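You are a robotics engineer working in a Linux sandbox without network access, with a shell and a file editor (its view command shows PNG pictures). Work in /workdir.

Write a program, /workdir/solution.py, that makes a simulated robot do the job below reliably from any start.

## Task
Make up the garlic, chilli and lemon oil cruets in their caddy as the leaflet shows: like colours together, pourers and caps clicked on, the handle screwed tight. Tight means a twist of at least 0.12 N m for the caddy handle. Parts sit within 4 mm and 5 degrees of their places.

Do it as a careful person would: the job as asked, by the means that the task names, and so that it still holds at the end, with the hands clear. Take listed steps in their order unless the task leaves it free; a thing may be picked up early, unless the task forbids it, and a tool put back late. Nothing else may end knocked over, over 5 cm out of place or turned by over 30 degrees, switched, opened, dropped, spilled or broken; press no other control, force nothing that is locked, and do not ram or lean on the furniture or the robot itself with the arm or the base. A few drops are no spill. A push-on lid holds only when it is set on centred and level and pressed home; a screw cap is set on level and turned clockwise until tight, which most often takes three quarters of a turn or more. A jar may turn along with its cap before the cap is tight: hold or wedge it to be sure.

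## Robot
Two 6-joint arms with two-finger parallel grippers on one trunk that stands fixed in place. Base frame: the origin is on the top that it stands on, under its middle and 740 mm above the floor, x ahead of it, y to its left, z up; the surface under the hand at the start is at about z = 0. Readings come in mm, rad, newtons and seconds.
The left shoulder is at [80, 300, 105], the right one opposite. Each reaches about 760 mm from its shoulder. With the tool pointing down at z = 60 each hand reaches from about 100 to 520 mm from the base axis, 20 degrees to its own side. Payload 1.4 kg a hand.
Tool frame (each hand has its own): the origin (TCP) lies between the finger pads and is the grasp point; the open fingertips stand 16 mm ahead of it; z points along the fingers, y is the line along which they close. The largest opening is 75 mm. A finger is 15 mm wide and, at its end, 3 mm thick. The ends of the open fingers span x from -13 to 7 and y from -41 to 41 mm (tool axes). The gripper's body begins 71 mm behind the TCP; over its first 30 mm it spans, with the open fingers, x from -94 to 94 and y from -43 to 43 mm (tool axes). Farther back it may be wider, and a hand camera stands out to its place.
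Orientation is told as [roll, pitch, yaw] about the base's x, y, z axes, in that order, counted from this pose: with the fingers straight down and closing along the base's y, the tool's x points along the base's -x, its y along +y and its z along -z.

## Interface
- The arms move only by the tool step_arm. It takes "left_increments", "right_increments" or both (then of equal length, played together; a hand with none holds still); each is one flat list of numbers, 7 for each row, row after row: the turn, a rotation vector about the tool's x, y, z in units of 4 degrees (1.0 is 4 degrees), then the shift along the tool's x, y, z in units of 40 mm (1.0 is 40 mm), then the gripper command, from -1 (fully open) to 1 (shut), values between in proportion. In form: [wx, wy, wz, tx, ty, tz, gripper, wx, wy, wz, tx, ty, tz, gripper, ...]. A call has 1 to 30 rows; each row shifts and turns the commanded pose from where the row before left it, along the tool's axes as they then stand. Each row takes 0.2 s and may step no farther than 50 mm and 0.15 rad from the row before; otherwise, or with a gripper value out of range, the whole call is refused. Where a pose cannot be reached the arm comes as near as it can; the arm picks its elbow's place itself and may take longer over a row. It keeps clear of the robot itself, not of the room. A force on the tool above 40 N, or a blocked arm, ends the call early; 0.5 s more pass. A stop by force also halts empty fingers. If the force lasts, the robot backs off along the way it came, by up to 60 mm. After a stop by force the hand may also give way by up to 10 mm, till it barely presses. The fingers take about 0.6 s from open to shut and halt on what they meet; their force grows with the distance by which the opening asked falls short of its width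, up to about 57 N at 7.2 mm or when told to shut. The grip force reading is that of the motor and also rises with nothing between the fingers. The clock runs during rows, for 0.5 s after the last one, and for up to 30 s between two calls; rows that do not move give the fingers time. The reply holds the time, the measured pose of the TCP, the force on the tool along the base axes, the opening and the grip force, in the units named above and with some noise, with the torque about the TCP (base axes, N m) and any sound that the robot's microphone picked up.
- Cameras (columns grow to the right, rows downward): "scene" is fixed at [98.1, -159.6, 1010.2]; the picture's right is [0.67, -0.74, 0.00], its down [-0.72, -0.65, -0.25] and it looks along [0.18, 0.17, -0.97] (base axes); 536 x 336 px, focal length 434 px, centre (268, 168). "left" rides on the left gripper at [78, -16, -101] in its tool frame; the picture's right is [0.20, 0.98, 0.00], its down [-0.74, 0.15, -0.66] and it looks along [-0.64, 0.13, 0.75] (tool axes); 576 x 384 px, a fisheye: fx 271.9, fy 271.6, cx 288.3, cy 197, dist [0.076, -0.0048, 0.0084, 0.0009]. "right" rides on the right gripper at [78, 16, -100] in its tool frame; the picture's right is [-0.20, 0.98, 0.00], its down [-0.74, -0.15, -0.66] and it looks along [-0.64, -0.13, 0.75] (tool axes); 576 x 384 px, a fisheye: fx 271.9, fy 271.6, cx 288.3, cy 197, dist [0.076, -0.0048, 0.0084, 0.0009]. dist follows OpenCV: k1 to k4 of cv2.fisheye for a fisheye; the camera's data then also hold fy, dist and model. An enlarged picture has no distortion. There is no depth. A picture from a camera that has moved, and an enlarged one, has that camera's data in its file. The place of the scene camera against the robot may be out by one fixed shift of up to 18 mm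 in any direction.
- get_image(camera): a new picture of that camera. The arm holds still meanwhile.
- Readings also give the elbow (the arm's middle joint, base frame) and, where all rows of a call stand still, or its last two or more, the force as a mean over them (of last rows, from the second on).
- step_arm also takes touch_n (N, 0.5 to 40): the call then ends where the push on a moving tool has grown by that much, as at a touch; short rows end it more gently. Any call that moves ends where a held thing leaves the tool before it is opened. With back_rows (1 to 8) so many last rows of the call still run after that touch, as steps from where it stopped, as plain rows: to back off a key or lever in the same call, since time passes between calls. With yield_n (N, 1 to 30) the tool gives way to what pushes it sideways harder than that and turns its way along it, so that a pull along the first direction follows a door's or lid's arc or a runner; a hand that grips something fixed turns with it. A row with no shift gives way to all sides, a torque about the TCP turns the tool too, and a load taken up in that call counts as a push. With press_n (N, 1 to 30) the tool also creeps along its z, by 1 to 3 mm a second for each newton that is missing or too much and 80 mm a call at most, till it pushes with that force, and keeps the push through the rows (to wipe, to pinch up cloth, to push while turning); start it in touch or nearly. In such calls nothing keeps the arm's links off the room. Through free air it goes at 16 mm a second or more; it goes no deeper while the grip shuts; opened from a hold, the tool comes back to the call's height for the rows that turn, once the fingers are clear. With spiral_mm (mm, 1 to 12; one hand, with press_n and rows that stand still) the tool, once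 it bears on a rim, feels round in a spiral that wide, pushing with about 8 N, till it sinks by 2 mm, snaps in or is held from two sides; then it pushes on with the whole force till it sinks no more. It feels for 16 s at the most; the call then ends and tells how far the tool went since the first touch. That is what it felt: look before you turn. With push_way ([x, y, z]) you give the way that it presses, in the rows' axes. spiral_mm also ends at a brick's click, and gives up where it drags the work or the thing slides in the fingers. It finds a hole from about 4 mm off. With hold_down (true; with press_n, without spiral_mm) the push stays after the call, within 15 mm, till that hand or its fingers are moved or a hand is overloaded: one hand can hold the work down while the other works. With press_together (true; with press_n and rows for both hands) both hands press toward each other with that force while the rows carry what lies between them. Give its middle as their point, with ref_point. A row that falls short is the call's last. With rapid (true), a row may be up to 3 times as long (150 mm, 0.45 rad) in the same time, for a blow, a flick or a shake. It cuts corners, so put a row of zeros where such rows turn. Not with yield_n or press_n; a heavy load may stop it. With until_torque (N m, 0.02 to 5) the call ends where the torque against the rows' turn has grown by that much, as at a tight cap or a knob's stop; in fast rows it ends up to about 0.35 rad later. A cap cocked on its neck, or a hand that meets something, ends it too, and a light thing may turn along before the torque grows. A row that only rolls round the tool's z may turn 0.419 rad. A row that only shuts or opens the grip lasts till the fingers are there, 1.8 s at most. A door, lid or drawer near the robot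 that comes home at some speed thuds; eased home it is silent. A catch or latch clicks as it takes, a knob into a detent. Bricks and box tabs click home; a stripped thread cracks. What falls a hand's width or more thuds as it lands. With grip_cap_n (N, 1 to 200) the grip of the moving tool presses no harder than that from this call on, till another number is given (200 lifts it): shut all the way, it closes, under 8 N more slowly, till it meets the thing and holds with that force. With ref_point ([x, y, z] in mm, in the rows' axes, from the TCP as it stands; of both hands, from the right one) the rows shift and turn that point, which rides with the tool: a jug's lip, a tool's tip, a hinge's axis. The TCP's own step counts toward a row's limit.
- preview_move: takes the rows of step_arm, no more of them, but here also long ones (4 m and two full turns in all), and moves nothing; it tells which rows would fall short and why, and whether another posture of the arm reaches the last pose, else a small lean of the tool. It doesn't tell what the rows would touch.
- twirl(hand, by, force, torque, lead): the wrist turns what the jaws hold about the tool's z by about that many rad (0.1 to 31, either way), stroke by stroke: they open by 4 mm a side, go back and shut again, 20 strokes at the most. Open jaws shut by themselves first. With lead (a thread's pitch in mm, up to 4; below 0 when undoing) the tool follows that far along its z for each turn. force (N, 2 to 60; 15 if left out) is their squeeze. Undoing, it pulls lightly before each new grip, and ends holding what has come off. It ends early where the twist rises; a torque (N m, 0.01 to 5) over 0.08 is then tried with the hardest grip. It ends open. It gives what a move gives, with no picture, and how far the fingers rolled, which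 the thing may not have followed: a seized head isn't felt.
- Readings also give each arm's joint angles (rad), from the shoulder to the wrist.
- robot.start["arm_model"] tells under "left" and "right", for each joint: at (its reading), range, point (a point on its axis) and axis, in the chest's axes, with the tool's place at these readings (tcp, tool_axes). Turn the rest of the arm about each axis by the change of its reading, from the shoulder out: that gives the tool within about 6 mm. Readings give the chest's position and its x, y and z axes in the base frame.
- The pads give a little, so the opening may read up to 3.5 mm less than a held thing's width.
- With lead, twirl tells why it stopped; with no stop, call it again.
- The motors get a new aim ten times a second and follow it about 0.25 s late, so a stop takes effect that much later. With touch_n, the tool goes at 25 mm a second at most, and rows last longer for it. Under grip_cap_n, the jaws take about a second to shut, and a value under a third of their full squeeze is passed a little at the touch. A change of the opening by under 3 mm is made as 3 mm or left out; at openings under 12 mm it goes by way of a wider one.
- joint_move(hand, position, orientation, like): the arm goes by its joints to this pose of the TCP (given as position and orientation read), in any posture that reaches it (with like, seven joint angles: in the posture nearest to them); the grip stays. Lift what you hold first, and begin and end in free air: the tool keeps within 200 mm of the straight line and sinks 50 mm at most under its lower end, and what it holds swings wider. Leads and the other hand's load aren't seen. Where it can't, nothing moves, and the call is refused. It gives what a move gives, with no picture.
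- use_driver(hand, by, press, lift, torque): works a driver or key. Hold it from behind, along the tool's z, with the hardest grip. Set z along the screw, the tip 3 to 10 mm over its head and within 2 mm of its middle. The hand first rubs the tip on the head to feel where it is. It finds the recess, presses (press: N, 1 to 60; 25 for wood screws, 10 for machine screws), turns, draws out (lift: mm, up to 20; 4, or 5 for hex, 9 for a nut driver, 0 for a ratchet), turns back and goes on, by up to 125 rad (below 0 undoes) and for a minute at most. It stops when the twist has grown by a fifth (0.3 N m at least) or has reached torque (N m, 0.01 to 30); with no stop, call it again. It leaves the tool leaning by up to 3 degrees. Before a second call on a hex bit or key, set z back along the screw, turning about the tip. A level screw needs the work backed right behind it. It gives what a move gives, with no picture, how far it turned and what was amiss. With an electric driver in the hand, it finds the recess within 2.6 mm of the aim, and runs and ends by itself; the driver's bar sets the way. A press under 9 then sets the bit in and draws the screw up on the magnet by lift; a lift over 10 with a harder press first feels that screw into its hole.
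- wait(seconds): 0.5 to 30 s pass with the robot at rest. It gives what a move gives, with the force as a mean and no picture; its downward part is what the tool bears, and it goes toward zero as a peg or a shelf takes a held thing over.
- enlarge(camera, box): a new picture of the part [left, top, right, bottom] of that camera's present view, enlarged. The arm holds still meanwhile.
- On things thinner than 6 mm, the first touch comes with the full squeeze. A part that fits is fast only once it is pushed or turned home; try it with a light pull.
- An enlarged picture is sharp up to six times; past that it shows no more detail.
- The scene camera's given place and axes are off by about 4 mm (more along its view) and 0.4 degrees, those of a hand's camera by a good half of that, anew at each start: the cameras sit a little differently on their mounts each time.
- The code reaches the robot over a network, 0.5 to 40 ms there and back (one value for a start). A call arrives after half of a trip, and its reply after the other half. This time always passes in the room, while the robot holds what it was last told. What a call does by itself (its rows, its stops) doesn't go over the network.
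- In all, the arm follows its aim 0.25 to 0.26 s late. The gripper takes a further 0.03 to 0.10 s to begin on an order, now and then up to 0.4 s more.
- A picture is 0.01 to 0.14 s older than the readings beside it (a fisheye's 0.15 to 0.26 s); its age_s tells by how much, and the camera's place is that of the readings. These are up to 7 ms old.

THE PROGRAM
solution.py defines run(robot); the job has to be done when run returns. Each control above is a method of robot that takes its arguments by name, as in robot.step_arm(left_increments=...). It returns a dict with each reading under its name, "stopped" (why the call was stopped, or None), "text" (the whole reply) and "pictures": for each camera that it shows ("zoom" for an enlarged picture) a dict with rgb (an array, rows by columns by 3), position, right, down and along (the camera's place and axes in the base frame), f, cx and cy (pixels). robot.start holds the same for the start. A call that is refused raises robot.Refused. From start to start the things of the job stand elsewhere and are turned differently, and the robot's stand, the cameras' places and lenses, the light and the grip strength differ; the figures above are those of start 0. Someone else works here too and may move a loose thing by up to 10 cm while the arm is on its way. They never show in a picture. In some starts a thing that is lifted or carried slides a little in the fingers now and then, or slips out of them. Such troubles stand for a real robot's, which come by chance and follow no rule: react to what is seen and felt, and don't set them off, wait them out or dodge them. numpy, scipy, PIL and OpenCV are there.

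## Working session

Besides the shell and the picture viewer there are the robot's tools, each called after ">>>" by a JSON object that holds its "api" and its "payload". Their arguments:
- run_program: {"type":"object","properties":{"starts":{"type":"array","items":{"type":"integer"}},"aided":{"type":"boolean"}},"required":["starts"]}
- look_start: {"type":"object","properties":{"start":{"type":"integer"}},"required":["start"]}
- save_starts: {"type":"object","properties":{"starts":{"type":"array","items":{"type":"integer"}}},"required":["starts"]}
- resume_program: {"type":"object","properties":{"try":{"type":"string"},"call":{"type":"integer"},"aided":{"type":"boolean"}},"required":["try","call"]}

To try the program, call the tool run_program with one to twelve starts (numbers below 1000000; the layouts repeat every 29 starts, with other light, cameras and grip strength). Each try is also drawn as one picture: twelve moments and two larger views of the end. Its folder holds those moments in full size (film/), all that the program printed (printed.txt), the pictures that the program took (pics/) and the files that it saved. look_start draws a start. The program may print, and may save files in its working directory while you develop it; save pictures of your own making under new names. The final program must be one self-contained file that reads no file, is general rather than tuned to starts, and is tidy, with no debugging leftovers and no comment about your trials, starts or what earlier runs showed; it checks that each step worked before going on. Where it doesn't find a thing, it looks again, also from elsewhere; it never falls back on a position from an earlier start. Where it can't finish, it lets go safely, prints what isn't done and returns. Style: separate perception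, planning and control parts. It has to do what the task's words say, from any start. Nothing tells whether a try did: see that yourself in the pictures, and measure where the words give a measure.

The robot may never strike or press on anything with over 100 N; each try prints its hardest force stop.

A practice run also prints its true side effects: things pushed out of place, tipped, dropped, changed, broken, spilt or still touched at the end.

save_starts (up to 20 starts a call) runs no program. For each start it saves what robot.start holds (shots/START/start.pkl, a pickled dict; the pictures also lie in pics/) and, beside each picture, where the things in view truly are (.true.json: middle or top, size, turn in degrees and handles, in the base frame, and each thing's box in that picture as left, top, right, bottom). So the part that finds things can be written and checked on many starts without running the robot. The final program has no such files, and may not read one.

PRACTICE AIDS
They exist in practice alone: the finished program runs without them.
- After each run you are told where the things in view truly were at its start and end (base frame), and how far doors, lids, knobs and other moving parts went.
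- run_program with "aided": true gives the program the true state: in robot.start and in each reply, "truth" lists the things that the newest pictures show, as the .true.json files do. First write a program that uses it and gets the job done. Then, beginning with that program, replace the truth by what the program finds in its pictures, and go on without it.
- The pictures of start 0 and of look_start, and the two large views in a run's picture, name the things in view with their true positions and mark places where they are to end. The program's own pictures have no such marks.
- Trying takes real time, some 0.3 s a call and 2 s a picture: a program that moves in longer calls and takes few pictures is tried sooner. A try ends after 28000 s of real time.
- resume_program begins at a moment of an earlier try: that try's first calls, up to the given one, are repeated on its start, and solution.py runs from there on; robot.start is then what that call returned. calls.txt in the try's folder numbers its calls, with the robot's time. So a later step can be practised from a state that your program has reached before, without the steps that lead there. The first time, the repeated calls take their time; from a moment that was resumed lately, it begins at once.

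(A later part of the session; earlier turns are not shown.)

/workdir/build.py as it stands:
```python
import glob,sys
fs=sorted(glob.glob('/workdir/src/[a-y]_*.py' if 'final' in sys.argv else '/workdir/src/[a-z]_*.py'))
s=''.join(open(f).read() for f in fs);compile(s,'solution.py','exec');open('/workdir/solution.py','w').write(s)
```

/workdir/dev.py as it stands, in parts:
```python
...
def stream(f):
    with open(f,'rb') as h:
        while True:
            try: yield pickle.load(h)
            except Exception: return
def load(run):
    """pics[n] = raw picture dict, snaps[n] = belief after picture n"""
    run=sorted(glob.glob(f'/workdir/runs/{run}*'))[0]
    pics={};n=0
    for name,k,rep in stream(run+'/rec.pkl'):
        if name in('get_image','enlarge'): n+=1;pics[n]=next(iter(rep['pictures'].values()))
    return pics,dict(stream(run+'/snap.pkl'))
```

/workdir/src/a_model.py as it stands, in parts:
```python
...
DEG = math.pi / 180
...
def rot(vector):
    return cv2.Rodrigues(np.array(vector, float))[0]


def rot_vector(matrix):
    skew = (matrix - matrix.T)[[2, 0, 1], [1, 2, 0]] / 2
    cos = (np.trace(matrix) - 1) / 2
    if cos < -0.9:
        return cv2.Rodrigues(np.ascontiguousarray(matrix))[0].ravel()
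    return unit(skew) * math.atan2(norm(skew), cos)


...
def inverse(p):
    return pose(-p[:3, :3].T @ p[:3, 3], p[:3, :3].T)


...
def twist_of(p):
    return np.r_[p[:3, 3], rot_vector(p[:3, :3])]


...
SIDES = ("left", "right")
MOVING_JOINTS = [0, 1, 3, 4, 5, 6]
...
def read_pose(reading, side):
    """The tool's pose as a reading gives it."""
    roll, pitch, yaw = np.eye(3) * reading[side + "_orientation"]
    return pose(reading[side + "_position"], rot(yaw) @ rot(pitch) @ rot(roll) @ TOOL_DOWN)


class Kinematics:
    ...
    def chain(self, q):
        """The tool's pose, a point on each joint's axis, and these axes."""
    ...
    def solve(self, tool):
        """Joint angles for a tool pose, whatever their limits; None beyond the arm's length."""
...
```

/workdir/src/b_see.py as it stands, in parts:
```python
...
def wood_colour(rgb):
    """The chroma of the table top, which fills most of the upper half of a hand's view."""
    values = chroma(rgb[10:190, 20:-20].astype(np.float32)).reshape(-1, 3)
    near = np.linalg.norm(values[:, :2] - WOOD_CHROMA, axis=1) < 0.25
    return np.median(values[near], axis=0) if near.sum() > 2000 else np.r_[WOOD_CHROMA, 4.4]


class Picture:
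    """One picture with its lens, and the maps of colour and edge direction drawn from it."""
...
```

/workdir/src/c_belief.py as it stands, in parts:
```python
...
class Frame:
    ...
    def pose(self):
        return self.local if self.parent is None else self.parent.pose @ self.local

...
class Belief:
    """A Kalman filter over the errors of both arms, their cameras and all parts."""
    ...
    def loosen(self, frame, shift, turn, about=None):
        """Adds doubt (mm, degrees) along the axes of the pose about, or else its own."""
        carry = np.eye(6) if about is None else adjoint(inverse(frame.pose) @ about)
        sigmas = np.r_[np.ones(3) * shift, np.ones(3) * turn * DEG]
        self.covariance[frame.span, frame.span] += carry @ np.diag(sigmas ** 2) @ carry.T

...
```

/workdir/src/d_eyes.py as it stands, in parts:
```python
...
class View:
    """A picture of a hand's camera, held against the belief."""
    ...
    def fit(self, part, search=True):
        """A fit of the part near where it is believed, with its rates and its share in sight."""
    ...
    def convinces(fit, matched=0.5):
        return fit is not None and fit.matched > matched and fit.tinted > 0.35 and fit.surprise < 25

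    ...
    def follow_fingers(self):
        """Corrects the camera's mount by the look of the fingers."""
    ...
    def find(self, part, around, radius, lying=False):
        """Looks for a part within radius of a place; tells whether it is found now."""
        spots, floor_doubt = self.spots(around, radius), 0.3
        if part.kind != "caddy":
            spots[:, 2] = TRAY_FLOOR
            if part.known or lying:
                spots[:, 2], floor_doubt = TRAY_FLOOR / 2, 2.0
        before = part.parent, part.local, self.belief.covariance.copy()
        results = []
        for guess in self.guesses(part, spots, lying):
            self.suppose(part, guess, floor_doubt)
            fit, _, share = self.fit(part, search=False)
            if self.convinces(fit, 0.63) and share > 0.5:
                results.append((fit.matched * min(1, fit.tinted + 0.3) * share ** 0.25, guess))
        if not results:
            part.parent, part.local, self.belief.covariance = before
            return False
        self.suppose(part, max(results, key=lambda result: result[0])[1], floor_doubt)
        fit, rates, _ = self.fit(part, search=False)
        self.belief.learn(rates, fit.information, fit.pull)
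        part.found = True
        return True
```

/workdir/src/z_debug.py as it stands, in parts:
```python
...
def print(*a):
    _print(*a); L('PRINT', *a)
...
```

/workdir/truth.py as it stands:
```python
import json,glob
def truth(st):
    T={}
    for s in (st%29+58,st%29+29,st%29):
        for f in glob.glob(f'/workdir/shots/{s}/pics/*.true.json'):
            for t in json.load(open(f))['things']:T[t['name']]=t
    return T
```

View /workdir/start0/pics/000_scene.png

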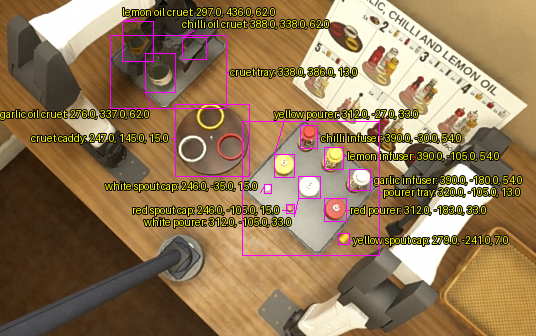

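```bash
cd /workdir && python3 - <<'E'
import re
p='src/d_eyes.py'; s=open(p).read()
s=s.replace("return fit is not None and fit.matched > matched and fit.tinted > 0.35 and fit.surprise < 25","return fit is not None and fit.matched > matched and fit.surprise < 25")
s=s.replace("if self.convinces(fit, 0.63) and share > 0.5:","if self.convinces(fit, 0.63) and fit.tinted > 0.35 and share > 0.5:")
open(p,'w').write(s)
E
python3 build.py; cat dev.py; cat mont.py; cat t2.py
```

```text
import glob,pickle,time,sys
exec(compile(''.join(open(f).read() for f in sorted(glob.glob('/workdir/src/[a-y]_*.py'))),'/workdir/_all.py','exec'))
open('/workdir/_all.py','w').write(''.join(open(f).read() for f in sorted(glob.glob('/workdir/src/[a-y]_*.py'))))
from truth import truth
from mont import mont
np.set_printoptions(precision=2,suppress=True,linewidth=200)
TN={'white cruet':'garlic oil cruet','red cruet':'chilli oil cruet','yellow cruet':'lemon oil cruet','white infuser':'garlic infuser','red infuser':'chilli infuser','yellow infuser':'lemon infuser','caddy':'cruet caddy','handle':'caddy handle','tray':'pourer tray',**{c+' pourer':c+' pourer' for c in('white','red','yellow')},**{c+' cap':c+' spout cap' for c in('white','red','yellow')}}
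def overlay(view,rgb,parts=None,k=1.5,gain=1.4):
    im=cv2.resize(np.clip(rgb[...,::-1]*gain,0,255).astype(np.uint8),None,fx=k,fy=k,interpolation=cv2.INTER_CUBIC)
    for p in parts or view.belief.found_parts():
        sp=inverse(view.tool.camera.pose)@p.pose;o,_=view.outline(p,sp)
        for u in (view.picture.project(apply(sp,o.points))+.5)*k: cv2.circle(im,tuple(np.round(u*4-2).astype(int)),3,(0,255,0),-1,shift=2)
    return im[::-1,::-1].copy()
def stream(f):
    with open(f,'rb') as h:
        while True:
            try: yield pickle.load(h)
            except Exception: return
def load(run):
    """pics[n] = raw picture dict, snaps[n] = belief after picture n"""
    run=sorted(glob.glob(f'/workdir/runs/{run}*'))[0]
    pics={};n=0
    for name,k,rep in stream(run+'/rec.pkl'):
        if name in('get_image','enlarge'): n+=1;pics[n]=next(iter(rep['pictures'].values()))
    return pics,dict(stream(run+'/snap.pkl'))
import sys,cv2,numpy as np
def mont(ims,cols,scale=1.0,labels=None):
    ims=[cv2.imread(i) if isinstance(i,str) else i for i in ims]
    ims=[cv2.resize(i,None,fx=scale,fy=scale,interpolation=cv2.INTER_AREA if scale<1 else cv2.INTER_CUBIC) for i in ims]
    h=max(i.shape[0] for i in ims); w=max(i.shape[1] for i in ims)
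    rows=(len(ims)+cols-1)//cols
    o=np.zeros((rows*h,cols*w,3),np.uint8)
    for k,i in enumerate(ims):
        r,c=divmod(k,cols); o[r*h:r*h+i.shape[0],c*w:c*w+i.shape[1]]=i
        if labels: cv2.putText(o,str(labels[k]),(c*w+3,r*h+14),0,0.5,(0,255,0),1)
    return o
if __name__=='__main__':
    import os
    out,cols,scale=sys.argv[1],int(sys.argv[2]),float(sys.argv[3])
    fs=sys.argv[4:]
    cv2.imwrite(out,mont(fs,cols,scale,[os.path.basename(f)[:-4] for f in fs]))
from dev import *
def fake(st):
    S=pickle.load(open(f'shots/{st}/start.pkl','rb'));B=Belief(S);T=truth(st)
    for p in B.parts.values():
        n=TN.get(p.name.replace(' stand',''))
        if n not in T: continue
        t=T[n];c=np.array(t['centre'])
        if p.kind=='tray':W=pose(c*[1,1,0],rot(UP*(t['yaw']+90)*DEG))
        elif p.kind=='caddy':W=pose(c*[1,1,0],rot(UP*(t['yaw']+90)*DEG))
        elif t['tilt']>45:W=lying_pose('cap',c*[1,1,0]+UP*(4 if c[2]>10 else 0),t['yaw']*DEG+(0 if len(sys.argv)<3 else float(sys.argv[2])*DEG))
        else:W=pose([*c[:2],4])
        B.put(p,None,W);p.known=p.found=True
    if not B.tray.found:
        c=np.mean([B.part('infuser',c).middle for c in COLOURS],0);B.put(B.tray,None,pose([c[0]-70,c[1],0]));B.tray.known=B.tray.found=True
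    return B
def park(B,side):
    t=B.tools[side];t.set_reading(t.kinematics.chain(Planner.parking(Room(B,side)))[0])
def describe(T):
    x=T[:3,2];return 'tilt %.0f to %.0f cam %.0f'%(np.degrees(np.arccos(-x[2])),np.degrees(heading_of(x)),np.degrees(heading_of(-T[:3,0])))
if __name__=='__main__':
  for st in eval(sys.argv[1]):
    B=fake(st);PL=Planner(B);out=[];t0=time.time()
    for s in SIDES:park(B,s)
    for k in('cruet','infuser','pourer','cap','handle'):
        for c in (COLOURS if k!='handle' else [PLAIN]):
            p=B.part(k,c);pk=PL.pick(p);sup,loc=B.seat_of(p)
            if pk is None: out.append(p.name+' NONE')
            else:
                t=B.tools[pk.side];room=Room(B,pk.side);q=room.joints(shifted(p.pose@pk.grasp,UP*pk.rise))[0];pa=room.path(q,pk.opening)
                t.set_reading(shifted(p.pose@pk.grasp,UP*30));B.put(p,t,inverse(pk.grasp));room=Room(B,pk.side)
                pl=PL.placing(room,p,pk.grasp,sup.pose@loc,HANDLING[k].depth);q=room.joints(shifted(pl[1]@pk.grasp,UP*(HANDLING[k].depth+30)))[0];pb=room.path(q,HANDLING[k].width)
                out.append('%s%s:%s%.0f/%.1f/%s%s'%(p.name[0],k[:2],pk.side[0],np.degrees(np.arccos(-pk.grasp[2,2])),pk.cost,'X' if pa is None else len(pa),'X' if pb is None else len(pb)))
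                park(B,pk.side)
            B.put(p,sup,loc)
    print(st,'%.0fs'%(time.time()-t0),' '.join(out),flush=True)
```

>>> {"api": "run_program", "payload": {"starts": [1], "aided": true}}

```text
start 1: the program ran to its end; ended at 396 s after 221 calls; force stops 0; side effects: oc garlic infuser is still touched; picture: runs/013_start1/film.png
truly, at the start (base frame, mm): cruet caddy middle [251.0, 138.0, 15.0], turned -3.0 degrees; garlic oil cruet middle [258.0, 337.0, 62.0], turned -90.0 degrees; garlic infuser middle [390.0, -180.0, 54.0], turned -90.0 degrees; chilli oil cruet middle [370.0, 337.0, 62.0], turned -90.0 degrees; chilli infuser middle [390.0, -30.0, 54.0], turned -90.0 degrees; lemon oil cruet middle [280.0, 435.0, 62.0], turned -90.0 degrees; lemon infuser middle [390.0, -105.0, 54.0], turned -90.0 degrees; white pourer middle [312.0, -105.0, 33.0], turned -90.0 degrees; white spout cap middle [246.0, -35.0, 15.0], turned -90.0 degrees; red pourer middle [312.0, -183.0, 33.0], turned -90.0 degrees; red spout cap middle [246.0, -105.0, 15.0], turned -90.0 degrees; yellow pourer middle [312.0, -27.0, 33.0], turned -90.0 degrees; yellow spout cap middle [248.0, -149.0, 12.0], turned -61.0 degrees; caddy handle middle [385.0, 435.0, 114.0], turned -90.0 degrees; cruet tray middle [320.0, 385.0, 13.0], turned -90.0 degrees; pourer tray middle [320.0, -105.0, 13.0], turned -90.0 degrees
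truly, at the end (base frame, mm): cruet caddy middle [251.0, 138.0, 15.0], turned -3.0 degrees; garlic oil cruet middle [255.0, 189.0, 72.0], turned -153.0 degrees; garlic infuser middle [255.0, 190.0, 203.0], turned -64.0 degrees; chilli oil cruet middle [205.0, 115.0, 72.0], turned -138.0 degrees; chilli infuser middle [390.0, -30.0, 54.0], turned -90.0 degrees; lemon oil cruet middle [295.0, 109.0, 72.0], turned -153.0 degrees; lemon infuser middle [390.0, -105.0, 54.0], turned -90.0 degrees; white pourer middle [312.0, -105.0, 33.0], turned -90.0 degrees; white spout cap middle [246.0, -35.0, 15.0], turned -90.0 degrees; red pourer middle [312.0, -183.0, 33.0], turned -90.0 degrees; red spout cap middle [246.0, -105.0, 15.0], turned -90.0 degrees; yellow pourer middle [312.0, -27.0, 33.0], turned -90.0 degrees; yellow spout cap middle [251.0, -150.0, 11.0], turned -24.0 degrees; caddy handle middle [385.0, 435.0, 114.0], turned -90.0 degrees; cruet tray middle [320.0, 385.0, 13.0], turned -90.0 degrees; dishcloth middle [114.0, -603.0, 13.0], its own corners [[255.0, -570.0, 1.0], [194.0, -715.0, 1.0], [-2.0, -598.0, 1.0], [50.0, -442.0, 1.0]], 41% lying open
Trying again: the caddy is not where it was
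Trying again: the caddy is not where it was
Trying again: the caddy is not where it was
Trying again: the caddy is not where it was
Trying again: the caddy is not where it was
Trying again: the caddy is not where it was
Trying again: the caddy is not where it was
Trying again: the caddy is not where it was
Not done: the white infuser is not in its place
calls 221 pics 63 cpu 67
```

```bash
cd /workdir && grep -n "" runs/013_start1/log.txt | sed -n '/== make_up/,$p' | cut -d: -f2- | cut -c1-190 | head -75
```

```text
== make_up ['white cruet'] cpu 14
== pick ['white cruet'] cpu 14
PLAN white cruet ('left', 'cost 0.0 tilt 20 open 68')
#15 step l n=20 t=55.7 p=[259.7, 338.7, 154.2] F=[0.4, -0.1, 0.6] M=[-0.02, 0.0, 0.01] w=68.0   
#16 PIC 6 {'camera': 'left', 'box': [193, 0, 386, 193]}
     white cruet seen m0.83 t0.67 s3 v0.99; d [-3.78  0.68 -0.44] at [254.8 335.5  61.6] lean 0.1 true [258 337  62] 0
#17 step l n=2 t=56.9 p=[256.5, 336.6, 154.2] F=[1.0, 1.2, 0.6] M=[0.01, -0.04, 0.0] w=68.0   
#18 step l n=6 t=58.6 p=[254.6, 335.8, 94.1] F=[0.4, 0.9, 0.3] M=[0.0, 0.01, 0.0] w=68.0   
#19 PIC 7 {'camera': 'left', 'box': [152, 13, 412, 273]}
     white cruet seen m0.80 t0.54 s1 v1.00; d [-1.03  0.35 -0.36] at [254.6 335.3  61.6] lean 0.1 true [258 337  62] 0
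#20 step l n=3 t=60.3 p=[255.3, 338.1, 77.3] F=[-0.5, -0.9, 0.3] M=[-0.04, 0.01, 0.0] w=68.0 {'touch_n': 12}  
#21 step l n=2 t=61.3 p=[255.4, 336.0, 73.8] F=[0.4, 0.7, 0.6] M=[-0.01, 0.04, 0.01] w=68.0   
#22 PIC 8 {'camera': 'left', 'box': [139, 27, 422, 310]}
     white cruet seen m0.81 t0.61 s1 v0.96; d [-0.42  0.26  0.1 ] at [254.5 335.3  61.7] lean 0.1 true [258 337  62] 0
#23 step l n=2 t=62.4 p=[255.8, 336.7, 73.9] F=[0.3, -0.3, 0.6] M=[-0.03, 0.03, 0.04] w=68.0   
#24 step l n=2 t=63.3 p=[254.6, 336.5, 74.9] F=[-0.1, -0.4, -0.1] M=[0.01, -0.05, -0.01] w=68.0   
#25 step l n=2 t=64.2 p=[254.7, 336.0, 73.8] F=[-0.1, -0.4, -1.1] M=[0.02, 0.01, -0.02] w=68.0   
#26 step l n=2 t=65.2 p=[254.9, 336.4, 74.6] F=[0.0, 0.0, -0.5] M=[0.0, 0.0, -0.02] w=68.0   
== grip ['', 'white cruet'] cpu 15
#27 step l n=3 t=66.5 p=[255.2, 336.8, 75.1] F=[0.71, -0.55, -0.01] M=[0.03, 0.01, 0.04] w=51.4   
#28 step l n=4 t=67.8 p=[252.6, 336.2, 102.3] F=[-0.4, 0.4, -1.9] M=[0.03, 0.0, 0.01] w=51.4   
== deliver ['white cruet'] cpu 15
#29 step l n=15 t=71.5 p=[252.6, 191.7, 126.2] F=[0.0, -0.1, -2.1] M=[0.0, 0.02, 0.05] w=51.4   
#30 PIC 9 {'camera': 'left', 'box': [143, 0, 424, 281]}
     caddy seen m0.76 t0.45 s0 v0.74; d [-0.33  0.3  -0.07] at [246.9 136.   15.2] lean 0.1 true [251 138  15] 0
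     white cruet seen m0.85 t0.23 s0 v0.85; d [ 0.19 -0.14  0.22] at [251.3 191.1 112.9] lean 0.3 true [255 193 113] 0
    REL white cruet off [ 1.42  3.4  41.3 ] lean 0.3 sig [0.4  0.36 0.45]
#31 step l n=3 t=73.0 p=[251.9, 187.7, 114.8] F=[0.7, 0.6, -0.5] M=[0.05, 0.03, -0.01] w=51.4   
#32 step l n=2 t=73.9 p=[252.3, 188.2, 112.5] F=[-1.1, -0.2, -0.5] M=[0.0, 0.0, 0.02] w=51.4   
#33 step l n=2 t=74.8 p=[252.4, 188.3, 111.6] F=[-0.5, -0.1, -1.8] M=[0.0, 0.0, 0.0] w=51.4   
#34 PIC 10 {'camera': 'left', 'box': [147, 7, 419, 279]}
     caddy seen m0.77 t0.43 s1 v0.68; d [0.47 0.65 0.04] at [246.9 136.2  15.2] lean 0.1 true [251 138  15] 0
     white cruet seen m0.86 t0.22 s0 v0.85; d [ 0.   -0.01  0.01] at [250.8 187.2  98.3] lean 0.6 true [255 189  98] 1
    REL white cruet off [ 0.12 -0.64 26.73] lean 0.7 sig [0.33 0.28 0.39]
#35 step l n=2 t=76.0 p=[251.7, 189.1, 105.5] F=[0.3, -0.7, -0.4] M=[0.01, 0.02, 0.03] w=51.4   
#36 step l n=2 t=77.0 p=[252.0, 189.4, 105.5] F=[0.3, -0.3, -0.8] M=[-0.01, 0.0, 0.01] w=51.4   
#37 step l n=2 t=77.9 p=[252.6, 189.4, 105.4] F=[-1.2, -0.6, -1.6] M=[0.0, 0.01, 0.02] w=51.4   
#38 step l n=2 t=78.8 p=[252.6, 189.2, 104.6] F=[-0.1, -0.1, -1.8] M=[-0.02, -0.02, 0.01] w=51.4   
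#39 PIC 11 {'camera': 'left', 'box': [149, 12, 417, 280]}
     caddy seen m0.76 t0.43 s0 v0.65; d [ 0.02  0.32 -0.06] at [246.9 136.2  15.2] lean 0.1 true [251 138  15] 0
     white cruet seen m0.85 t0.20 s0 v0.85; d [-0.    0.   -0.01] at [251.  188.2  91.2] lean 0.1 true [255 190  91] 0
    REL white cruet off [ 0.87  0.18 19.6 ] lean 0.2 sig [0.32 0.25 0.35]
#40 step l n=2 t=80.0 p=[252.4, 190.3, 105.5] F=[0.2, -1.0, -0.7] M=[-0.01, 0.05, 0.01] w=51.4   
#41 step l n=2 t=80.9 p=[251.6, 189.3, 105.2] F=[0.1, -0.3, -0.4] M=[0.02, 0.04, -0.01] w=51.4   
#42 step l n=2 t=81.9 p=[251.5, 189.5, 104.9] F=[0.4, -0.2, -1.6] M=[0.02, 0.03, -0.02] w=51.4   
#43 step l n=2 t=82.8 p=[251.9, 190.4, 104.4] F=[-0.7, 0.1, -1.8] M=[0.01, 0.0, 0.0] w=51.4   
#44 PIC 12 {'camera': 'left', 'box': [150, 13, 417, 280]}
     caddy seen m0.78 t0.48 s0 v0.64; d [-0.01 -0.    0.03] at [246.9 136.2  15.2] lean 0.1 true [251 138  15] 0
     white cruet seen m0.86 t0.22 s0 v0.85; d [ 0.01 -0.01 -0.01] at [250.6 189.2  91.1] lean 0.1 true [255 191  91] 0
    REL white cruet off [ 0.36  1.08 19.49] lean 0.2 sig [0.31 0.24 0.33]
#45 step l n=2 t=84.0 p=[251.9, 189.4, 103.4] F=[-1.2, -0.1, -2.1] M=[0.0, 0.02, 0.01] w=51.4   
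#46 step l n=2 t=84.9 p=[253.0, 189.5, 104.9] F=[0.3, 0.4, -1.1] M=[0.03, 0.0, -0.01] w=51.4   
#47 step l n=2 t=85.8 p=[251.5, 190.2, 105.2] F=[-0.1, 0.2, -1.2] M=[0.0, -0.01, 0.01] w=51.4   
#48 step l n=2 t=86.8 p=[251.9, 190.3, 105.0] F=[-0.2, 0.0, -0.9] M=[-0.01, 0.01, -0.03] w=51.4   
== insert ['', 'white cruet'] cpu 16
#49 step l n=7 t=88.7 p=[251.9, 188.7, 85.4] F=[0.5, -1.6, 1.3] M=[-0.01, 0.04, 0.0] w=51.4 {'touch_n': 10}  
#50 PIC 13 {'camera': 'left', 'box': [157, 26, 411, 280]}
     caddy seen m0.78 t0.53 s0 v0.54; d [-0.2   0.05 -0.1 ] at [246.9 136.2  15.2] lean 0.1 true [251 138  15] 0
     white cruet seen m0.87 t0.19 s0 v0.81; d [ 0.03 -0.02 -0.03] at [250.4 187.6  72. ] lean 0.1 true [255 189  72] 0
    REL white cruet off [ 0.42 -0.39  0.37] lean 0.2 sig [0.41 0.29 0.38]
== release ['', 'white cruet'] cpu 17
#51 step l n=3 t=90.3 p=[252.9, 188.2, 85.3] F=[0.48, -0.41, 1.12] M=[0.01, 0.1, -0.01] w=64.5   
#52 step l n=3 t=91.5 p=[255.2, 186.4, 109.1] F=[-0.9, 0.6, -1.6] M=[-0.02, 0.0, 0.03] w=64.5   
#53 PIC 14 {'camera': 'left', 'box': [150, 0, 427, 277]}
     caddy seen m0.79 t0.48 s0 v0.63; d [ 0.06 -0.05  0.31] at [246.9 136.2  15.2] lean 0.1 true [251 138  15] 0
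     white cruet seen m0.82 t0.28 s0 v0.96; d [ 0.28 -0.33  0.65] at [250.2 187.9  72.3] lean 0.1 true [255 189  72] 0
    REL white cruet off [ 0.14 -0.2   0.67] lean 0.2 sig [0.35 0.31 0.4 ]
== make_up ['red cruet'] cpu 17
== pick ['red cruet'] cpu 17
PLAN red cruet ('left', 'cost 0.0 tilt 20 open 68')
#54 step l n=14 t=95.5 p=[366.7, 338.0, 153.2] F=[-3.9, -0.6, -3.3] M=[-0.01, -0.05, -0.02] w=68.5   
#55 PIC 15 {'camera': 'left', 'box': [191, 0, 386, 195]}
     red cruet seen m0.75 t0.63 s1 v1.00; d [-0.26  1.21  0.18] at [366.1 335.4  61.5] lean 0.1 true [370 337  62] 0
#56 step l n=6 t=97.4 p=[367.2, 338.2, 97.3] F=[-0.3, 0.5, 0.3] M=[0.03, 0.05, 0.03] w=68.5   
#57 PIC 16 {'camera': 'left', 'box': [152, 8, 408, 264]}
```

```bash
cd /workdir && cat > t3.py <<'E'
from dev import *
run=sorted(glob.glob(f'/workdir/runs/{sys.argv[1]}*'))[0]
lo,hi=int(sys.argv[2]),int(sys.argv[3])
recs=list(stream(run+'/rec.pkl'));S=recs[0][2]
cmd={s:read_pose(S,s) for s in SIDES};last=dict(cmd);B=Belief(S)
for i,(name,k,rep) in enumerate(recs):
    if name=='step_arm':
        for s in SIDES:
            if s+'_increments' in k:
                c0=cmd[s]
                for r in np.reshape(k[s+'_increments'],(-1,7)):
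                    cmd[s]=cmd[s]@pose(r[3:6]*40,rot(r[:3]*4*DEG))
                now=read_pose(rep,s);K=B.tools[s].kinematics
                if lo<=i<hi: print(i,s[0],len(k[s+'_increments'])//7,'dcmd',cmd[s][:3,3]-c0[:3,3],'dread',now[:3,3]-last[s][:3,3],'cmd-read',cmd[s][:3,3]-now[:3,3],'dq',(K.solve(cmd[s])-K.solve(now))/DEG)
                last[s]=now
    elif name in('enlarge','get_image') and lo<=i<hi:
        s=k['camera'];P=Picture(next(iter(rep['pictures'].values())),None);now=P.given_pose@inverse(B.tools[s].given_mount)
        print(i,'pic',now[:3,3]-last[s][:3,3],[x for x in rep if x!='pictures'][:6])
E
python3 t3.py 013 15 53
```

```text
15 l 20 dcmd [ -70.78  -33.05 -154.72] dread [ -69.3  -32.3 -153.1] cmd-read [-0.58 -0.79 -0.63] dq [ 0.21 -0.15  0.23 -0.05 -0.03 -0.19]
16 pic [-0.01 -0.39 -0.17] ['stopped', 'text', '2.46 times; it has an f, cx and cy of its own', 'truth']
17 l 2 dcmd [-3.96 -1.98 -0.04] dread [-3.2 -2.1  0. ] cmd-read [-1.34 -0.67 -0.67] dq [ 0.24 -0.18  0.23  0.12  0.08 -0.16]
18 l 6 dcmd [ -0.66  -0.19 -59.05] dread [ -1.9  -0.8 -60.1] cmd-read [-0.1  -0.06  0.38] dq [ 0.2   0.05 -0.12  0.16  0.26  0.17]
19 pic [ 0.24 -0.56 -0.19] ['stopped', 'text', '1.81 times; it has an f, cx and cy of its own', 'truth']
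20 l 3 dcmd [  0.6    1.07 -19.19] dread [  0.7   2.3 -16.8] cmd-read [-0.2  -1.29 -2.  ] dq [ 0.55  0.22  0.29 -0.2   0.39  0.67]
21 l 2 dcmd [ 0.32 -1.97 -2.58] dread [ 0.1 -2.1 -3.5] cmd-read [ 0.03 -1.15 -1.08] dq [ 0.34  0.03  0.22 -0.19  0.09  0.32]
22 pic [ 0.09 -0.57  0.14] ['stopped', 'text', '1.68 times; it has an f, cx and cy of its own', 'truth']
23 l 2 dcmd [-0.23  0.88  0.89] dread [0.4 0.7 0.1] cmd-read [-0.61 -0.97 -0.29] dq [ 0.19 -0.29  0.24 -0.03 -0.01  0.25]
24 l 2 dcmd [-0.52 -0.41  0.93] dread [-1.2 -0.2  1. ] cmd-read [ 0.07 -1.18 -0.37] dq [ 0.2   0.21 -0.07  0.1  -0.09  0.29]
25 l 2 dcmd [ 0.7  -0.23 -0.08] dread [ 0.1 -0.5 -1.1] cmd-read [ 0.67 -0.91  0.66] dq [ 0.13 -0.01 -0.13  0.04 -0.12  0.28]
26 l 2 dcmd [0.62 0.25 1.02] dread [0.2 0.4 0.8] cmd-read [ 1.09 -1.06  0.88] dq [ 0.14  0.1  -0.25  0.07 -0.17  0.3 ]
27 l 3 dcmd [0. 0. 0.] dread [0.3 0.4 0.5] cmd-read [ 0.79 -1.46  0.38] dq [ 0.2   0.2  -0.22  0.11 -0.21  0.37]
28 l 4 dcmd [-0.01  0.17 30.09] dread [-2.6 -0.6 27.2] cmd-read [ 3.38 -0.69  3.27] dq [ 0.12  0.07 -0.67 -0.09 -0.18  0.31]
29 l 15 dcmd [  -0.25 -147.08   24.34] dread [   0.  -144.5   23.9] cmd-read [ 3.13 -3.27  3.71] dq [ 0.4   0.22 -0.82 -0.26  0.16  0.22]
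30 pic [ 0.71  0.29 -0.01] ['stopped', 'text', '1.62 times; it has an f, cx and cy of its own', 'truth']
31 l 3 dcmd [ -1.09  -3.19 -13.32] dread [ -0.7  -4.  -11.4] cmd-read [ 2.74 -2.46  1.79] dq [ 0.09  0.3  -0.48 -0.39 -0.04  0.31]
32 l 2 dcmd [ 0.18  1.15 -1.94] dread [ 0.4  0.5 -2.3] cmd-read [ 2.52 -1.81  2.14] dq [ 0.05  0.39 -0.66 -0.07  0.03  0.28]
33 l 2 dcmd [-0.23  0.66  0.36] dread [ 0.1  0.1 -0.9] cmd-read [ 2.2  -1.25  3.41] dq [-0.01 -0.3  -0.42 -0.2   0.07  0.25]
34 pic [0.75 0.14 0.05] ['stopped', 'text', '1.71 times; it has an f, cx and cy of its own', 'truth']
35 l 2 dcmd [-0.77  0.98 -6.74] dread [-0.7  0.8 -6.1] cmd-read [ 2.13 -1.07  2.77] dq [ 0.02 -0.36 -0.23 -0.34  0.11  0.14]
36 l 2 dcmd [ 0.59  0.33 -0.57] dread [0.3 0.3 0. ] cmd-read [ 2.42 -1.04  2.19] dq [-0.13 -0.21 -0.21 -0.41 -0.09 -0.11]
37 l 2 dcmd [ 0.29  0.02 -0.58] dread [ 0.6  0.  -0.1] cmd-read [ 2.12 -1.02  1.72] dq [-0.16 -0.07 -0.23 -0.33 -0.2  -0.16]
38 l 2 dcmd [-0.31  0.01 -0.48] dread [ 0.  -0.2 -0.8] cmd-read [ 1.8  -0.81  2.03] dq [-0.22 -0.3  -0.13 -0.33 -0.29 -0.22]
39 pic [ 0.66  0.48 -0.1 ] ['stopped', 'text', '1.75 times; it has an f, cx and cy of its own', 'truth']
40 l 2 dcmd [-1.01  0.02  0.4 ] dread [-0.2  1.1  0.9] cmd-read [ 1.   -1.88  1.53] dq [ 0.24 -0.17 -0.13 -0.31 -0.03  0.18]
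41 l 2 dcmd [-0.14 -0.64 -0.59] dread [-0.8 -1.  -0.3] cmd-read [ 1.65 -1.52  1.24] dq [ 0.09 -0.   -0.18 -0.34  0.01  0.2 ]
42 l 2 dcmd [ 0.65  0.35 -0.29] dread [-0.1  0.2 -0.3] cmd-read [ 2.41 -1.37  1.24] dq [-0.02  0.15 -0.28 -0.38  0.04  0.2 ]
43 l 2 dcmd [0.75 0.15 0.01] dread [ 0.4  0.9 -0.5] cmd-read [ 2.76 -2.11  1.75] dq [ 0.13  0.22 -0.42 -0.4   0.1   0.33]
44 pic [0.93 0.22 0.  ] ['stopped', 'text', '1.76 times; it has an f, cx and cy of its own', 'truth']
45 l 2 dcmd [-0.63 -0.95  0.52] dread [ 0. -1. -1.] cmd-read [ 2.13 -2.07  3.27] dq [ 0.21 -0.38 -0.31 -0.38  0.19  0.57]
46 l 2 dcmd [0.27 0.27 1.52] dread [1.1 0.1 1.5] cmd-read [ 1.3  -1.9   3.29] dq [ 0.39 -0.29 -0.42 -0.08  0.34  0.6 ]
47 l 2 dcmd [-0.8   0.13  0.01] dread [-1.5  0.7  0.3] cmd-read [ 2.   -2.47  3.  ] dq [ 0.52 -0.2  -0.39 -0.33  0.49  0.69]
48 l 2 dcmd [ 0.7  -0.57 -0.27] dread [ 0.4  0.1 -0.2] cmd-read [ 2.31 -3.14  2.93] dq [ 0.51 -0.22 -0.33 -0.53  0.23  0.32]
49 l 7 dcmd [  0.66  -0.92 -22.14] dread [  0.   -1.6 -19.6] cmd-read [ 2.97 -2.46  0.39] dq [ 0.14 -0.16  0.22 -1.14 -0.03 -0.04]
50 pic [ 0.46 -0.09 -0.3 ] ['stopped', 'text', '1.90 times; it has an f, cx and cy of its own', 'truth']
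51 l 3 dcmd [0. 0. 0.] dread [ 1.  -0.5 -0.1] cmd-read [ 1.97 -1.96  0.49] dq [ 0.17 -0.09  0.09 -0.73 -0.01 -0.01]
52 l 3 dcmd [-0.25  0.15 25.08] dread [ 2.3 -1.8 23.8] cmd-read [-0.58 -0.01  1.77] dq [ 0.06 -0.32 -0.16  0.27 -0.02  0.03]
```

```bash
cd /workdir && grep -n "" runs/013_start1/log.txt | sed -n "/== make_up \['white infuser/,\$p" | cut -d: -f2- | cut -c1-190 | head -42
```

```text
== make_up ['white infuser'] cpu 24
== pick ['white infuser'] cpu 24
PLAN white infuser ('left', 'cost 4.0 tilt 40 open 46')
#134 step l n=18 t=184.2 p=[386.5, -181.0, 167.7] F=[-0.3, 1.8, -0.8] M=[-0.02, 0.03, 0.01] w=46.4   
#135 PIC 33 {'camera': 'left', 'box': [241, 0, 369, 128]}
     white infuser seen m0.98 t0.56 s2 v1.00; d [-3.72 -0.07  1.15] at [ 385.8 -183.1   53.5] lean 0.0 true [ 390 -180   54] 0
#136 step l n=2 t=185.4 p=[384.2, -181.4, 165.7] F=[-1.0, 1.5, -0.6] M=[-0.02, 0.0, -0.01] w=46.4   
#137 step l n=4 t=186.8 p=[383.8, -181.0, 133.4] F=[0.6, 0.8, 0.2] M=[0.02, 0.02, 0.01] w=46.4   
#138 step l n=2 t=187.7 p=[384.8, -181.1, 137.0] F=[1.0, -1.2, 1.7] M=[-0.03, 0.0, 0.01] w=46.4   
#139 PIC 34 {'camera': 'left', 'box': [211, 0, 387, 176]}
     white infuser seen m0.93 t0.26 s0 v1.00; d [-0.51  0.29  0.37] at [ 385.6 -183.1   53.5] lean 0.1 true [ 390 -180   54] 0
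#140 step l n=3 t=189.3 p=[385.0, -181.5, 117.4] F=[1.3, -2.3, 1.0] M=[-0.01, -0.02, -0.01] w=46.4 {'touch_n': 12}  
#141 step l n=2 t=190.3 p=[385.0, -181.5, 117.4] F=[1.1, -1.3, 0.6] M=[0.05, 0.03, -0.04] w=46.4   
#142 step l n=2 t=191.2 p=[385.1, -180.9, 118.3] F=[0.3, -1.4, 0.1] M=[0.06, 0.0, 0.01] w=46.4   
#143 PIC 35 {'camera': 'left', 'box': [191, 0, 398, 207]}
     white infuser seen m0.96 t0.03 s0 v1.00; d [-0.17 -0.21  0.06] at [ 385.6 -183.1   53.5] lean 0.1 true [ 390 -180   54] 0
     tray seen m0.84 t1.00 s1 v0.17; d [ 1.1  -1.73  0.  ] at [ 313.9 -110.8    5. ] lean 0.1 true [ 320 -105   13] 0
#144 step l n=2 t=192.4 p=[384.2, -179.7, 118.6] F=[1.7, -1.6, 0.6] M=[-0.01, 0.01, 0.03] w=46.4   
#145 step l n=2 t=193.3 p=[384.7, -179.5, 119.2] F=[-0.4, -0.1, -1.2] M=[0.0, -0.01, 0.0] w=46.4   
#146 step l n=2 t=194.2 p=[385.7, -181.4, 122.9] F=[0.2, 1.3, 0.4] M=[-0.01, 0.03, 0.02] w=46.4   
#147 step l n=2 t=195.2 p=[385.8, -181.1, 117.8] F=[-3.7, 4.7, -2.0] M=[-0.1, -0.01, 0.02] w=46.4   
== grip ['', 'white infuser'] cpu 26
#148 step l n=3 t=197.0 p=[385.8, -181.9, 117.4] F=[1.49, -2.08, 1.39] M=[0.01, 0.03, 0.02] w=23.3   
#149 step l n=4 t=198.4 p=[384.3, -181.2, 146.5] F=[3.3, -5.5, 1.8] M=[0.02, -0.03, -0.03] w=23.3   
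== deliver ['white infuser'] cpu 26
#150 step l n=22 t=203.5 p=[251.1, 185.5, 260.8] F=[-1.4, -0.9, 0.1] M=[0.0, -0.02, -0.02] w=23.3   
#151 PIC 36 {'camera': 'left', 'box': [195, 0, 403, 208]}
     white infuser seen m0.97 t0.31 s1 v0.79; d [-0.56 -0.1  -0.05] at [250.3 184.2 200.8] lean 0.8 true [254 186 201] 1
PRINT Trying again: the caddy is not where it was
== search [''] cpu 26
#152 step l n=11 t=207.2 p=[231.1, 388.2, 302.1] F=[0.9, -1.1, -1.6] M=[0.04, -0.02, 0.02] w=23.3   
#153 step r n=30 t=213.9 p=[282.5, -80.5, 192.4] F=[-1.0, -0.1, -0.5] M=[-0.03, 0.0, -0.03] w=75.0   
#154 step r n=6 t=215.6 p=[269.0, -55.9, 185.3] F=[2.5, 1.3, 2.0] M=[0.05, 0.0, 0.05] w=75.0   
#155 PIC 37 {'camera': 'right'}
     yellow pourer seen m0.86 t0.88 s0 v0.44; d [4.59 5.88 3.14] at [305.7 -30.2  33. ] lean 0.0 true [312 -27  33] 0
     white cruet seen m0.73 t0.65 s0 v0.96; d [ 2.6   0.68 -0.23] at [249.4 187.1  72.2] lean 0.2 true [255 189  72] 0
     red cruet seen m0.63 t0.56 s1 v0.91; m0.63 t0.55 s0 v0.91; d [ 0.07  0.02 -0.64] at [199.1 113.1  72.1] lean 0.3 true [205 115  72] 0
     yellow cruet seen m0.72 t0.86 s0 v1.00; m0.74 t0.85 s0 v1.00; d [ 0.02  0.05 -0.44] at [288.9 106.1  72.1] lean 0.1 true [295 109  72] 0
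     red infuser seen m0.85 t1.00 s0 v0.19; d [-0.03 -0.03  0.38] at [383.4 -34.1  53.3] lean 0.1 true [390 -30  54] 0
     white cap seen m0.79 t1.04 s1 v1.00; d [-0.1  -0.27  0.34] at [239.1 -37.7  15.1] lean 0.0 true [246 -35  15] 0
     handle seen m0.80 t1.00 s1 v0.89; d [ 0.32 -0.22  1.41] at [381.9 430.4 113.9] lean 0.2 true [385 435 114] 0
     tray hidden m0.46 t1.00 s0 v0.29; d [0. 0. 0.] at [ 313.5 -110.8    5. ] lean 0.1 true [ 320 -105   13] 0
```

```bash
cd /workdir && cat > t4.py <<'E'
from dev import *
run=sorted(glob.glob(f'/workdir/runs/{sys.argv[1]}*'))[0]
recs=list(stream(run+'/rec.pkl'));S=recs[0][2]
last={s:read_pose(S,s) for s in SIDES};B=Belief(S);n=0
for i,(name,k,rep) in enumerate(recs):
    if name=='step_arm':
        for s in SIDES: last[s]=read_pose(rep,s)
        lr=rep
    elif name in('enlarge','get_image') and k['camera']=='left':
        s=k['camera'];d=next(iter(rep['pictures'].values()));P=Picture(d,None);m=inverse(last[s])@P.given_pose
        tw=twist_of(m@inverse(B.tools[s].given_mount))
        if n<26: print(i,name[:3],m[:3,3],tw[:3],tw[3:]/DEG,d.get('age_s'), 'fk-read',B.tools[s].kinematics.chain(np.array(lr['left_joint angles'])[MOVING_JOINTS])[0][:3,3]-last[s][:3,3])
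        n+=1
print({a:(b.tolist() if hasattr(b,'tolist') else b) for a,b in d.items() if a!='rgb'})
print(lr['text'])
E
python3 t4.py 013
```

```text
5 get [  77.1   -16.04 -100.7 ] [-0.21  0.71  0.18] [-0.    0.24  0.02] 0.202 fk-read [ 0.04  0.05 -0.32]
7 get [  78.99  -15.45 -100.38] [1.68 1.29 0.5 ] [ 0.05  0.23 -0.04] 0.176 fk-read [0.03 0.07 0.54]
10 get [ 77.52 -16.76 -99.92] [-0.21 -0.07  0.65] [-0.    0.01  0.07] 0.185 fk-read [ 0.48  0.29 -0.37]
12 get [  77.61  -16.84 -100.06] [ 0.08 -0.2   0.67] [0.03 0.12 0.07] 0.203 fk-read [-0.29 -0.07 -0.06]
14 get [  79.32  -16.69 -100.47] [ 1.75 -0.16  0.25] [ 0.16  0.09 -0.03] 0.175 fk-read [-0.22  0.07 -0.45]
16 enl [  77.94  -17.2  -100.49] [ 0.25 -0.33  0.08] [-0.    0.01 -0.06] 0.203 fk-read [-0.04 -0.08 -0.36]
19 enl [  77.86  -17.52 -100.38] [ 0.12 -0.6   0.15] [-0.01 -0.02 -0.08] 0.197 fk-read [ 0.07 -0.08 -0.09]
22 enl [  77.84  -17.34 -100.78] [ 0.14 -0.54 -0.21] [ 0.    0.02 -0.02] 0.175 fk-read [ 0.15 -0.22  0.15]
30 enl [  77.18  -16.34 -100.46] [-0.4   0.64  0.17] [-0.08  0.08 -0.04] 0.18 fk-read [-0.07  0.01  0.02]
34 enl [  77.03  -16.38 -100.51] [-0.53  0.53  0.16] [-0.06  0.09 -0.02] 0.183 fk-read [-0.05  0.48 -0.53]
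39 enl [  77.43  -16.28 -100.36] [-0.23  0.76  0.21] [-0.09  0.02 -0.08] 0.188 fk-read [-0.27  0.33 -0.23]
44 enl [  76.93  -16.02 -100.47] [-0.61  0.69  0.24] [0.02 0.11 0.03] 0.203 fk-read [ 0.41  0.07 -0.22]
50 enl [  77.29  -16.62 -100.23] [-0.29  0.17  0.43] [ 0.01  0.08 -0.02] 0.201 fk-read [ 0.13 -0.02 -0.23]
53 enl [  76.77  -16.2  -100.4 ] [-0.7   0.74  0.32] [-0.06  0.14 -0.04] 0.205 fk-read [ 0.08  0.01 -0.33]
55 enl [  77.65  -16.52 -100.64] [-0.05  0.24 -0.06] [ 0.02  0.01 -0.02] 0.173 fk-read [-0.02 -0.14 -0.27]
57 enl [  77.12  -17.06 -100.43] [-0.44 -0.32  0.26] [0.02 0.1  0.  ] 0.192 fk-read [ 0.13 -0.04 -0.18]
63 enl [  77.25  -17.07 -100.43] [-0.35 -0.12  0.19] [-0.07  0.06 -0.03] 0.19 fk-read [ 0.08  0.1  -0.26]
68 enl [  77.54  -15.89 -100.29] [0.09 1.17 0.43] [-0.06  0.14 -0.13] 0.182 fk-read [-0.33  0.36 -0.12]
72 enl [  77.41  -16.1  -100.55] [-0.19  0.7   0.1 ] [-0.01  0.08  0.  ] 0.179 fk-read [-0.22  0.01 -0.43]
77 enl [  77.12  -16.07 -100.21] [-0.39  0.73  0.51] [-0.06  0.14  0.06] 0.177 fk-read [-0.17 -0.33  0.01]
82 enl [  77.31  -15.6  -100.41] [-0.14  1.3   0.34] [-0.1   0.17  0.04] 0.192 fk-read [ 0.35  0.29 -0.29]
88 enl [  77.29  -16.07 -100.48] [-0.2   0.87  0.23] [-0.11  0.14  0.02] 0.203 fk-read [-0.05  0.1  -0.06]
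91 enl [  77.34  -15.77 -100.82] [-0.1   0.95 -0.02] [-0.    0.18  0.05] 0.19 fk-read [-0.14  0.21 -0.09]
93 enl [  77.77  -17.2  -100.65] [ 0.01 -0.34 -0.13] [ 0.   -0.03 -0.06] 0.198 fk-read [-0.02  0.02 -0.05]
97 enl [  78.03  -17.   -100.82] [ 0.33 -0.38 -0.21] [ 0.1   0.02 -0.01] 0.18 fk-read [-0.08  0.04  0.31]
103 enl [  77.8   -16.95 -101.03] [ 0.15 -0.34 -0.39] [ 0.13  0.04 -0.04] 0.202 fk-read [-0.36 -0.13 -0.12]
{'position': [139.1, 241.8, 288.1], 'right': [0.4025, 0.9088, -0.1098], 'down': [0.1811, 0.0386, 0.9827], 'along': [0.8973, -0.4155, -0.1491], 'f': 619.6, 'cx': 264.4, 'cy': 549.5, 'age_s': 0.18}
t: 395.8
left_position: [252.4, 188.9, 262.9]
left_orientation: [0.028, -0.711, -0.59]
left_ft_force: [0.1, -0.2, -0.6]
left_torque: [0.06, 0.0, -0.01]
left_width: 23.3
left_gripper_force: 50.0
left_joint angles: [0.522, -0.52, 0.0, 1.745, 1.208, 1.553, -0.052]
left_elbow: [-35.9, 355.0, 333.9]
right_position: [235.3, -383.0, 300.7]
right_orientation: [0.054, -0.646, -0.511]
right_ft_force: [-0.8, 0.2, 0.1]
right_torque: [0.0, -0.03, -0.02]
right_width: 75.0
right_gripper_force: 0.2
right_joint angles: [-0.478, -0.456, 0.0, 1.492, 1.457, 1.538, 0.026]
right_elbow: [-25.8, -256.0, 342.1]
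left joints allow a turn about the tool's z of: [2.094, -2.269]
chest position: [0.1, -0.2, 104.9]
chest axes: [[1.0, 0.0, 0.0], [0.0, 1.0, 0.0], [0.0, 0.0, 1.0]]
```

```bash
cd /workdir && cat > t4.py <<'E'
from dev import *
for run in sys.argv[1:]:
  for run in sorted(glob.glob(f'/workdir/runs/{run}*')):
    if not glob.glob(run+'/rec.pkl'): continue
    recs=list(stream(run+'/rec.pkl'));S=recs[0][2]
    last={s:read_pose(S,s) for s in SIDES};D={s:[(last[s],Picture(S['pictures'][s],None).given_pose)] for s in SIDES}
    for i,(name,k,rep) in enumerate(recs):
        if name=='step_arm':
            for s in SIDES: last[s]=read_pose(rep,s)
        elif name in('enlarge','get_image'):
            s=k['camera'];D[s].append((last[s],Picture(next(iter(rep['pictures'].values())),None).given_pose))
    for s in SIDES:
        if len(D[s])<5: continue
        A=np.vstack([np.hstack([np.eye(3),T[:3,:3].T]) for T,C in D[s]]);b=np.concatenate([(inverse(T)@C)[:3,3] for T,C in D[s]])
        x=np.linalg.lstsq(A,b,rcond=None)[0];r0=(b.reshape(-1,3)-b.reshape(-1,3).mean(0)).std(0)
        M0=(inverse(D[s][0][0])@D[s][0][1])[:3,:3]
        c=np.concatenate([rot_vector((inverse(T)@C)[:3,:3]@M0.T)/DEG for T,C in D[s]]);y=np.linalg.lstsq(A,c,rcond=None)[0]
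        print(run[-12:],s,len(D[s]),x,'res',(b-A@x).reshape(-1,3).std(0),'was',r0,'| rot',y,(c-A@y).reshape(-1,3).std(0),c.reshape(-1,3).std(0))
E
python3 t4.py 013 012 011 010 009
```

```text
s/013_start1 left 53 [  78.31  -16.21 -100.52    0.83   -0.64    0.3 ] res [0.17 0.18 0.18] was [0.43 0.45 0.26] | rot [ 0.05  0.13 -0.09  0.08 -0.09 -0.04] [0.04 0.04 0.03] [0.06 0.06 0.04]
s/013_start1 right 12 [  78.22   16.24 -100.54    0.06   -0.64    0.37] res [0.14 0.17 0.13] was [0.24 0.39 0.15] | rot [ 0.02  0.14 -0.02  0.06 -0.08 -0.01] [0.04 0.03 0.03] [0.06 0.06 0.04]
s/012_start1 left 19 [  78.3   -16.17 -100.58    0.81   -0.7     0.25] res [0.14 0.14 0.17] was [0.58 0.5  0.24] | rot [ 0.03  0.14 -0.06  0.08 -0.1  -0.04] [0.05 0.03 0.05] [0.08 0.06 0.04]
s/011_start1 left 9 [  78.32  -16.22 -100.55    0.88   -0.59    0.28] res [0.17 0.14 0.18] was [0.7  0.56 0.27] | rot [ 0.03  0.14 -0.09  0.07 -0.09 -0.06] [0.04 0.03 0.03] [0.07 0.07 0.04]
s/010_start1 left 8 [  78.32  -16.23 -100.45    0.78   -0.63    0.4 ] res [0.09 0.18 0.25] was [0.78 0.63 0.21] | rot [ 0.03  0.15 -0.07  0.05 -0.11 -0.01] [0.04 0.03 0.03] [0.09 0.07 0.03]
s/010_start1 right 10 [  78.29   16.14 -100.39    0.01   -0.55    0.53] res [0.16 0.13 0.14] was [0.37 0.37 0.15] | rot [ 0.01  0.13  0.03  0.05 -0.09  0.02] [0.03 0.04 0.03] [0.04 0.07 0.04]
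```

```bash
cd /workdir && cat > t5.py <<'E'
from dev import *
R={s:[] for s in SIDES}
for st in range(0,69):
    try:S=pickle.load(open(f'shots/{st}/start.pkl','rb'))
    except Exception: continue
    B=Belief(S)
    for s in SIDES:
        t=B.tools[s];V=View(B,t,Picture(S['pictures'][s],wood_colour(S['pictures'][s]['rgb'])))
        g=t.given_mount.copy();B.loosen(t.camera,3,0.6)
        ok=V.follow_fingers()
        if ok:R[s].append(np.r_[g[:3,3],t.camera.local[:3,3],rot_vector(g[:3,:3])/DEG,rot_vector(t.camera.local[:3,:3])/DEG])
for s in SIDES:
    A=np.array(R[s]);print(s,len(A),'\n',A.mean(0),'\n',A.std(0),'\n diff',(A[:,:3]-A[:,3:6]).std(0),(A[:,6:9]-A[:,9:]).std(0), [round(np.corrcoef(A[:,i],A[:,i+3])[0,1],2) for i in (0,1,2,6,7,8)])
E
python3 t5.py
```

```text
left 67 
 [  78.05  -16.26 -101.     78.17  -16.31 -100.99  -34.36  -27.95   74.7   -34.41  -27.92   74.72] 
 [0.75 0.69 0.17 2.09 1.19 2.08 0.07 0.07 0.06 0.13 0.13 0.12] 
 diff [2.09 1.21 2.1 ] [0.14 0.12 0.13] [np.float64(0.19), np.float64(0.27), np.float64(-0.05), np.float64(0.15), np.float64(0.29), np.float64(0.16)]
right 69 
 [  78.11   16.14 -100.87   77.79   16.2  -100.76  -29.5   -36.24   96.81  -29.52  -36.21   96.81] 
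 [0.45 0.45 0.18 2.17 1.22 2.37 0.07 0.08 0.06 0.13 0.13 0.12] 
 diff [2.25 1.37 2.39] [0.15 0.14 0.14] [np.float64(-0.08), np.float64(-0.17), np.float64(-0.07), np.float64(0.05), np.float64(0.2), np.float64(-0.07)]
```

```bash
cd /workdir && python3 mont.py view/a.png 2 0.8 runs/013_start1/ov/035.jpg runs/013_start1/ov/036.jpg
```

```text
(no output)
```

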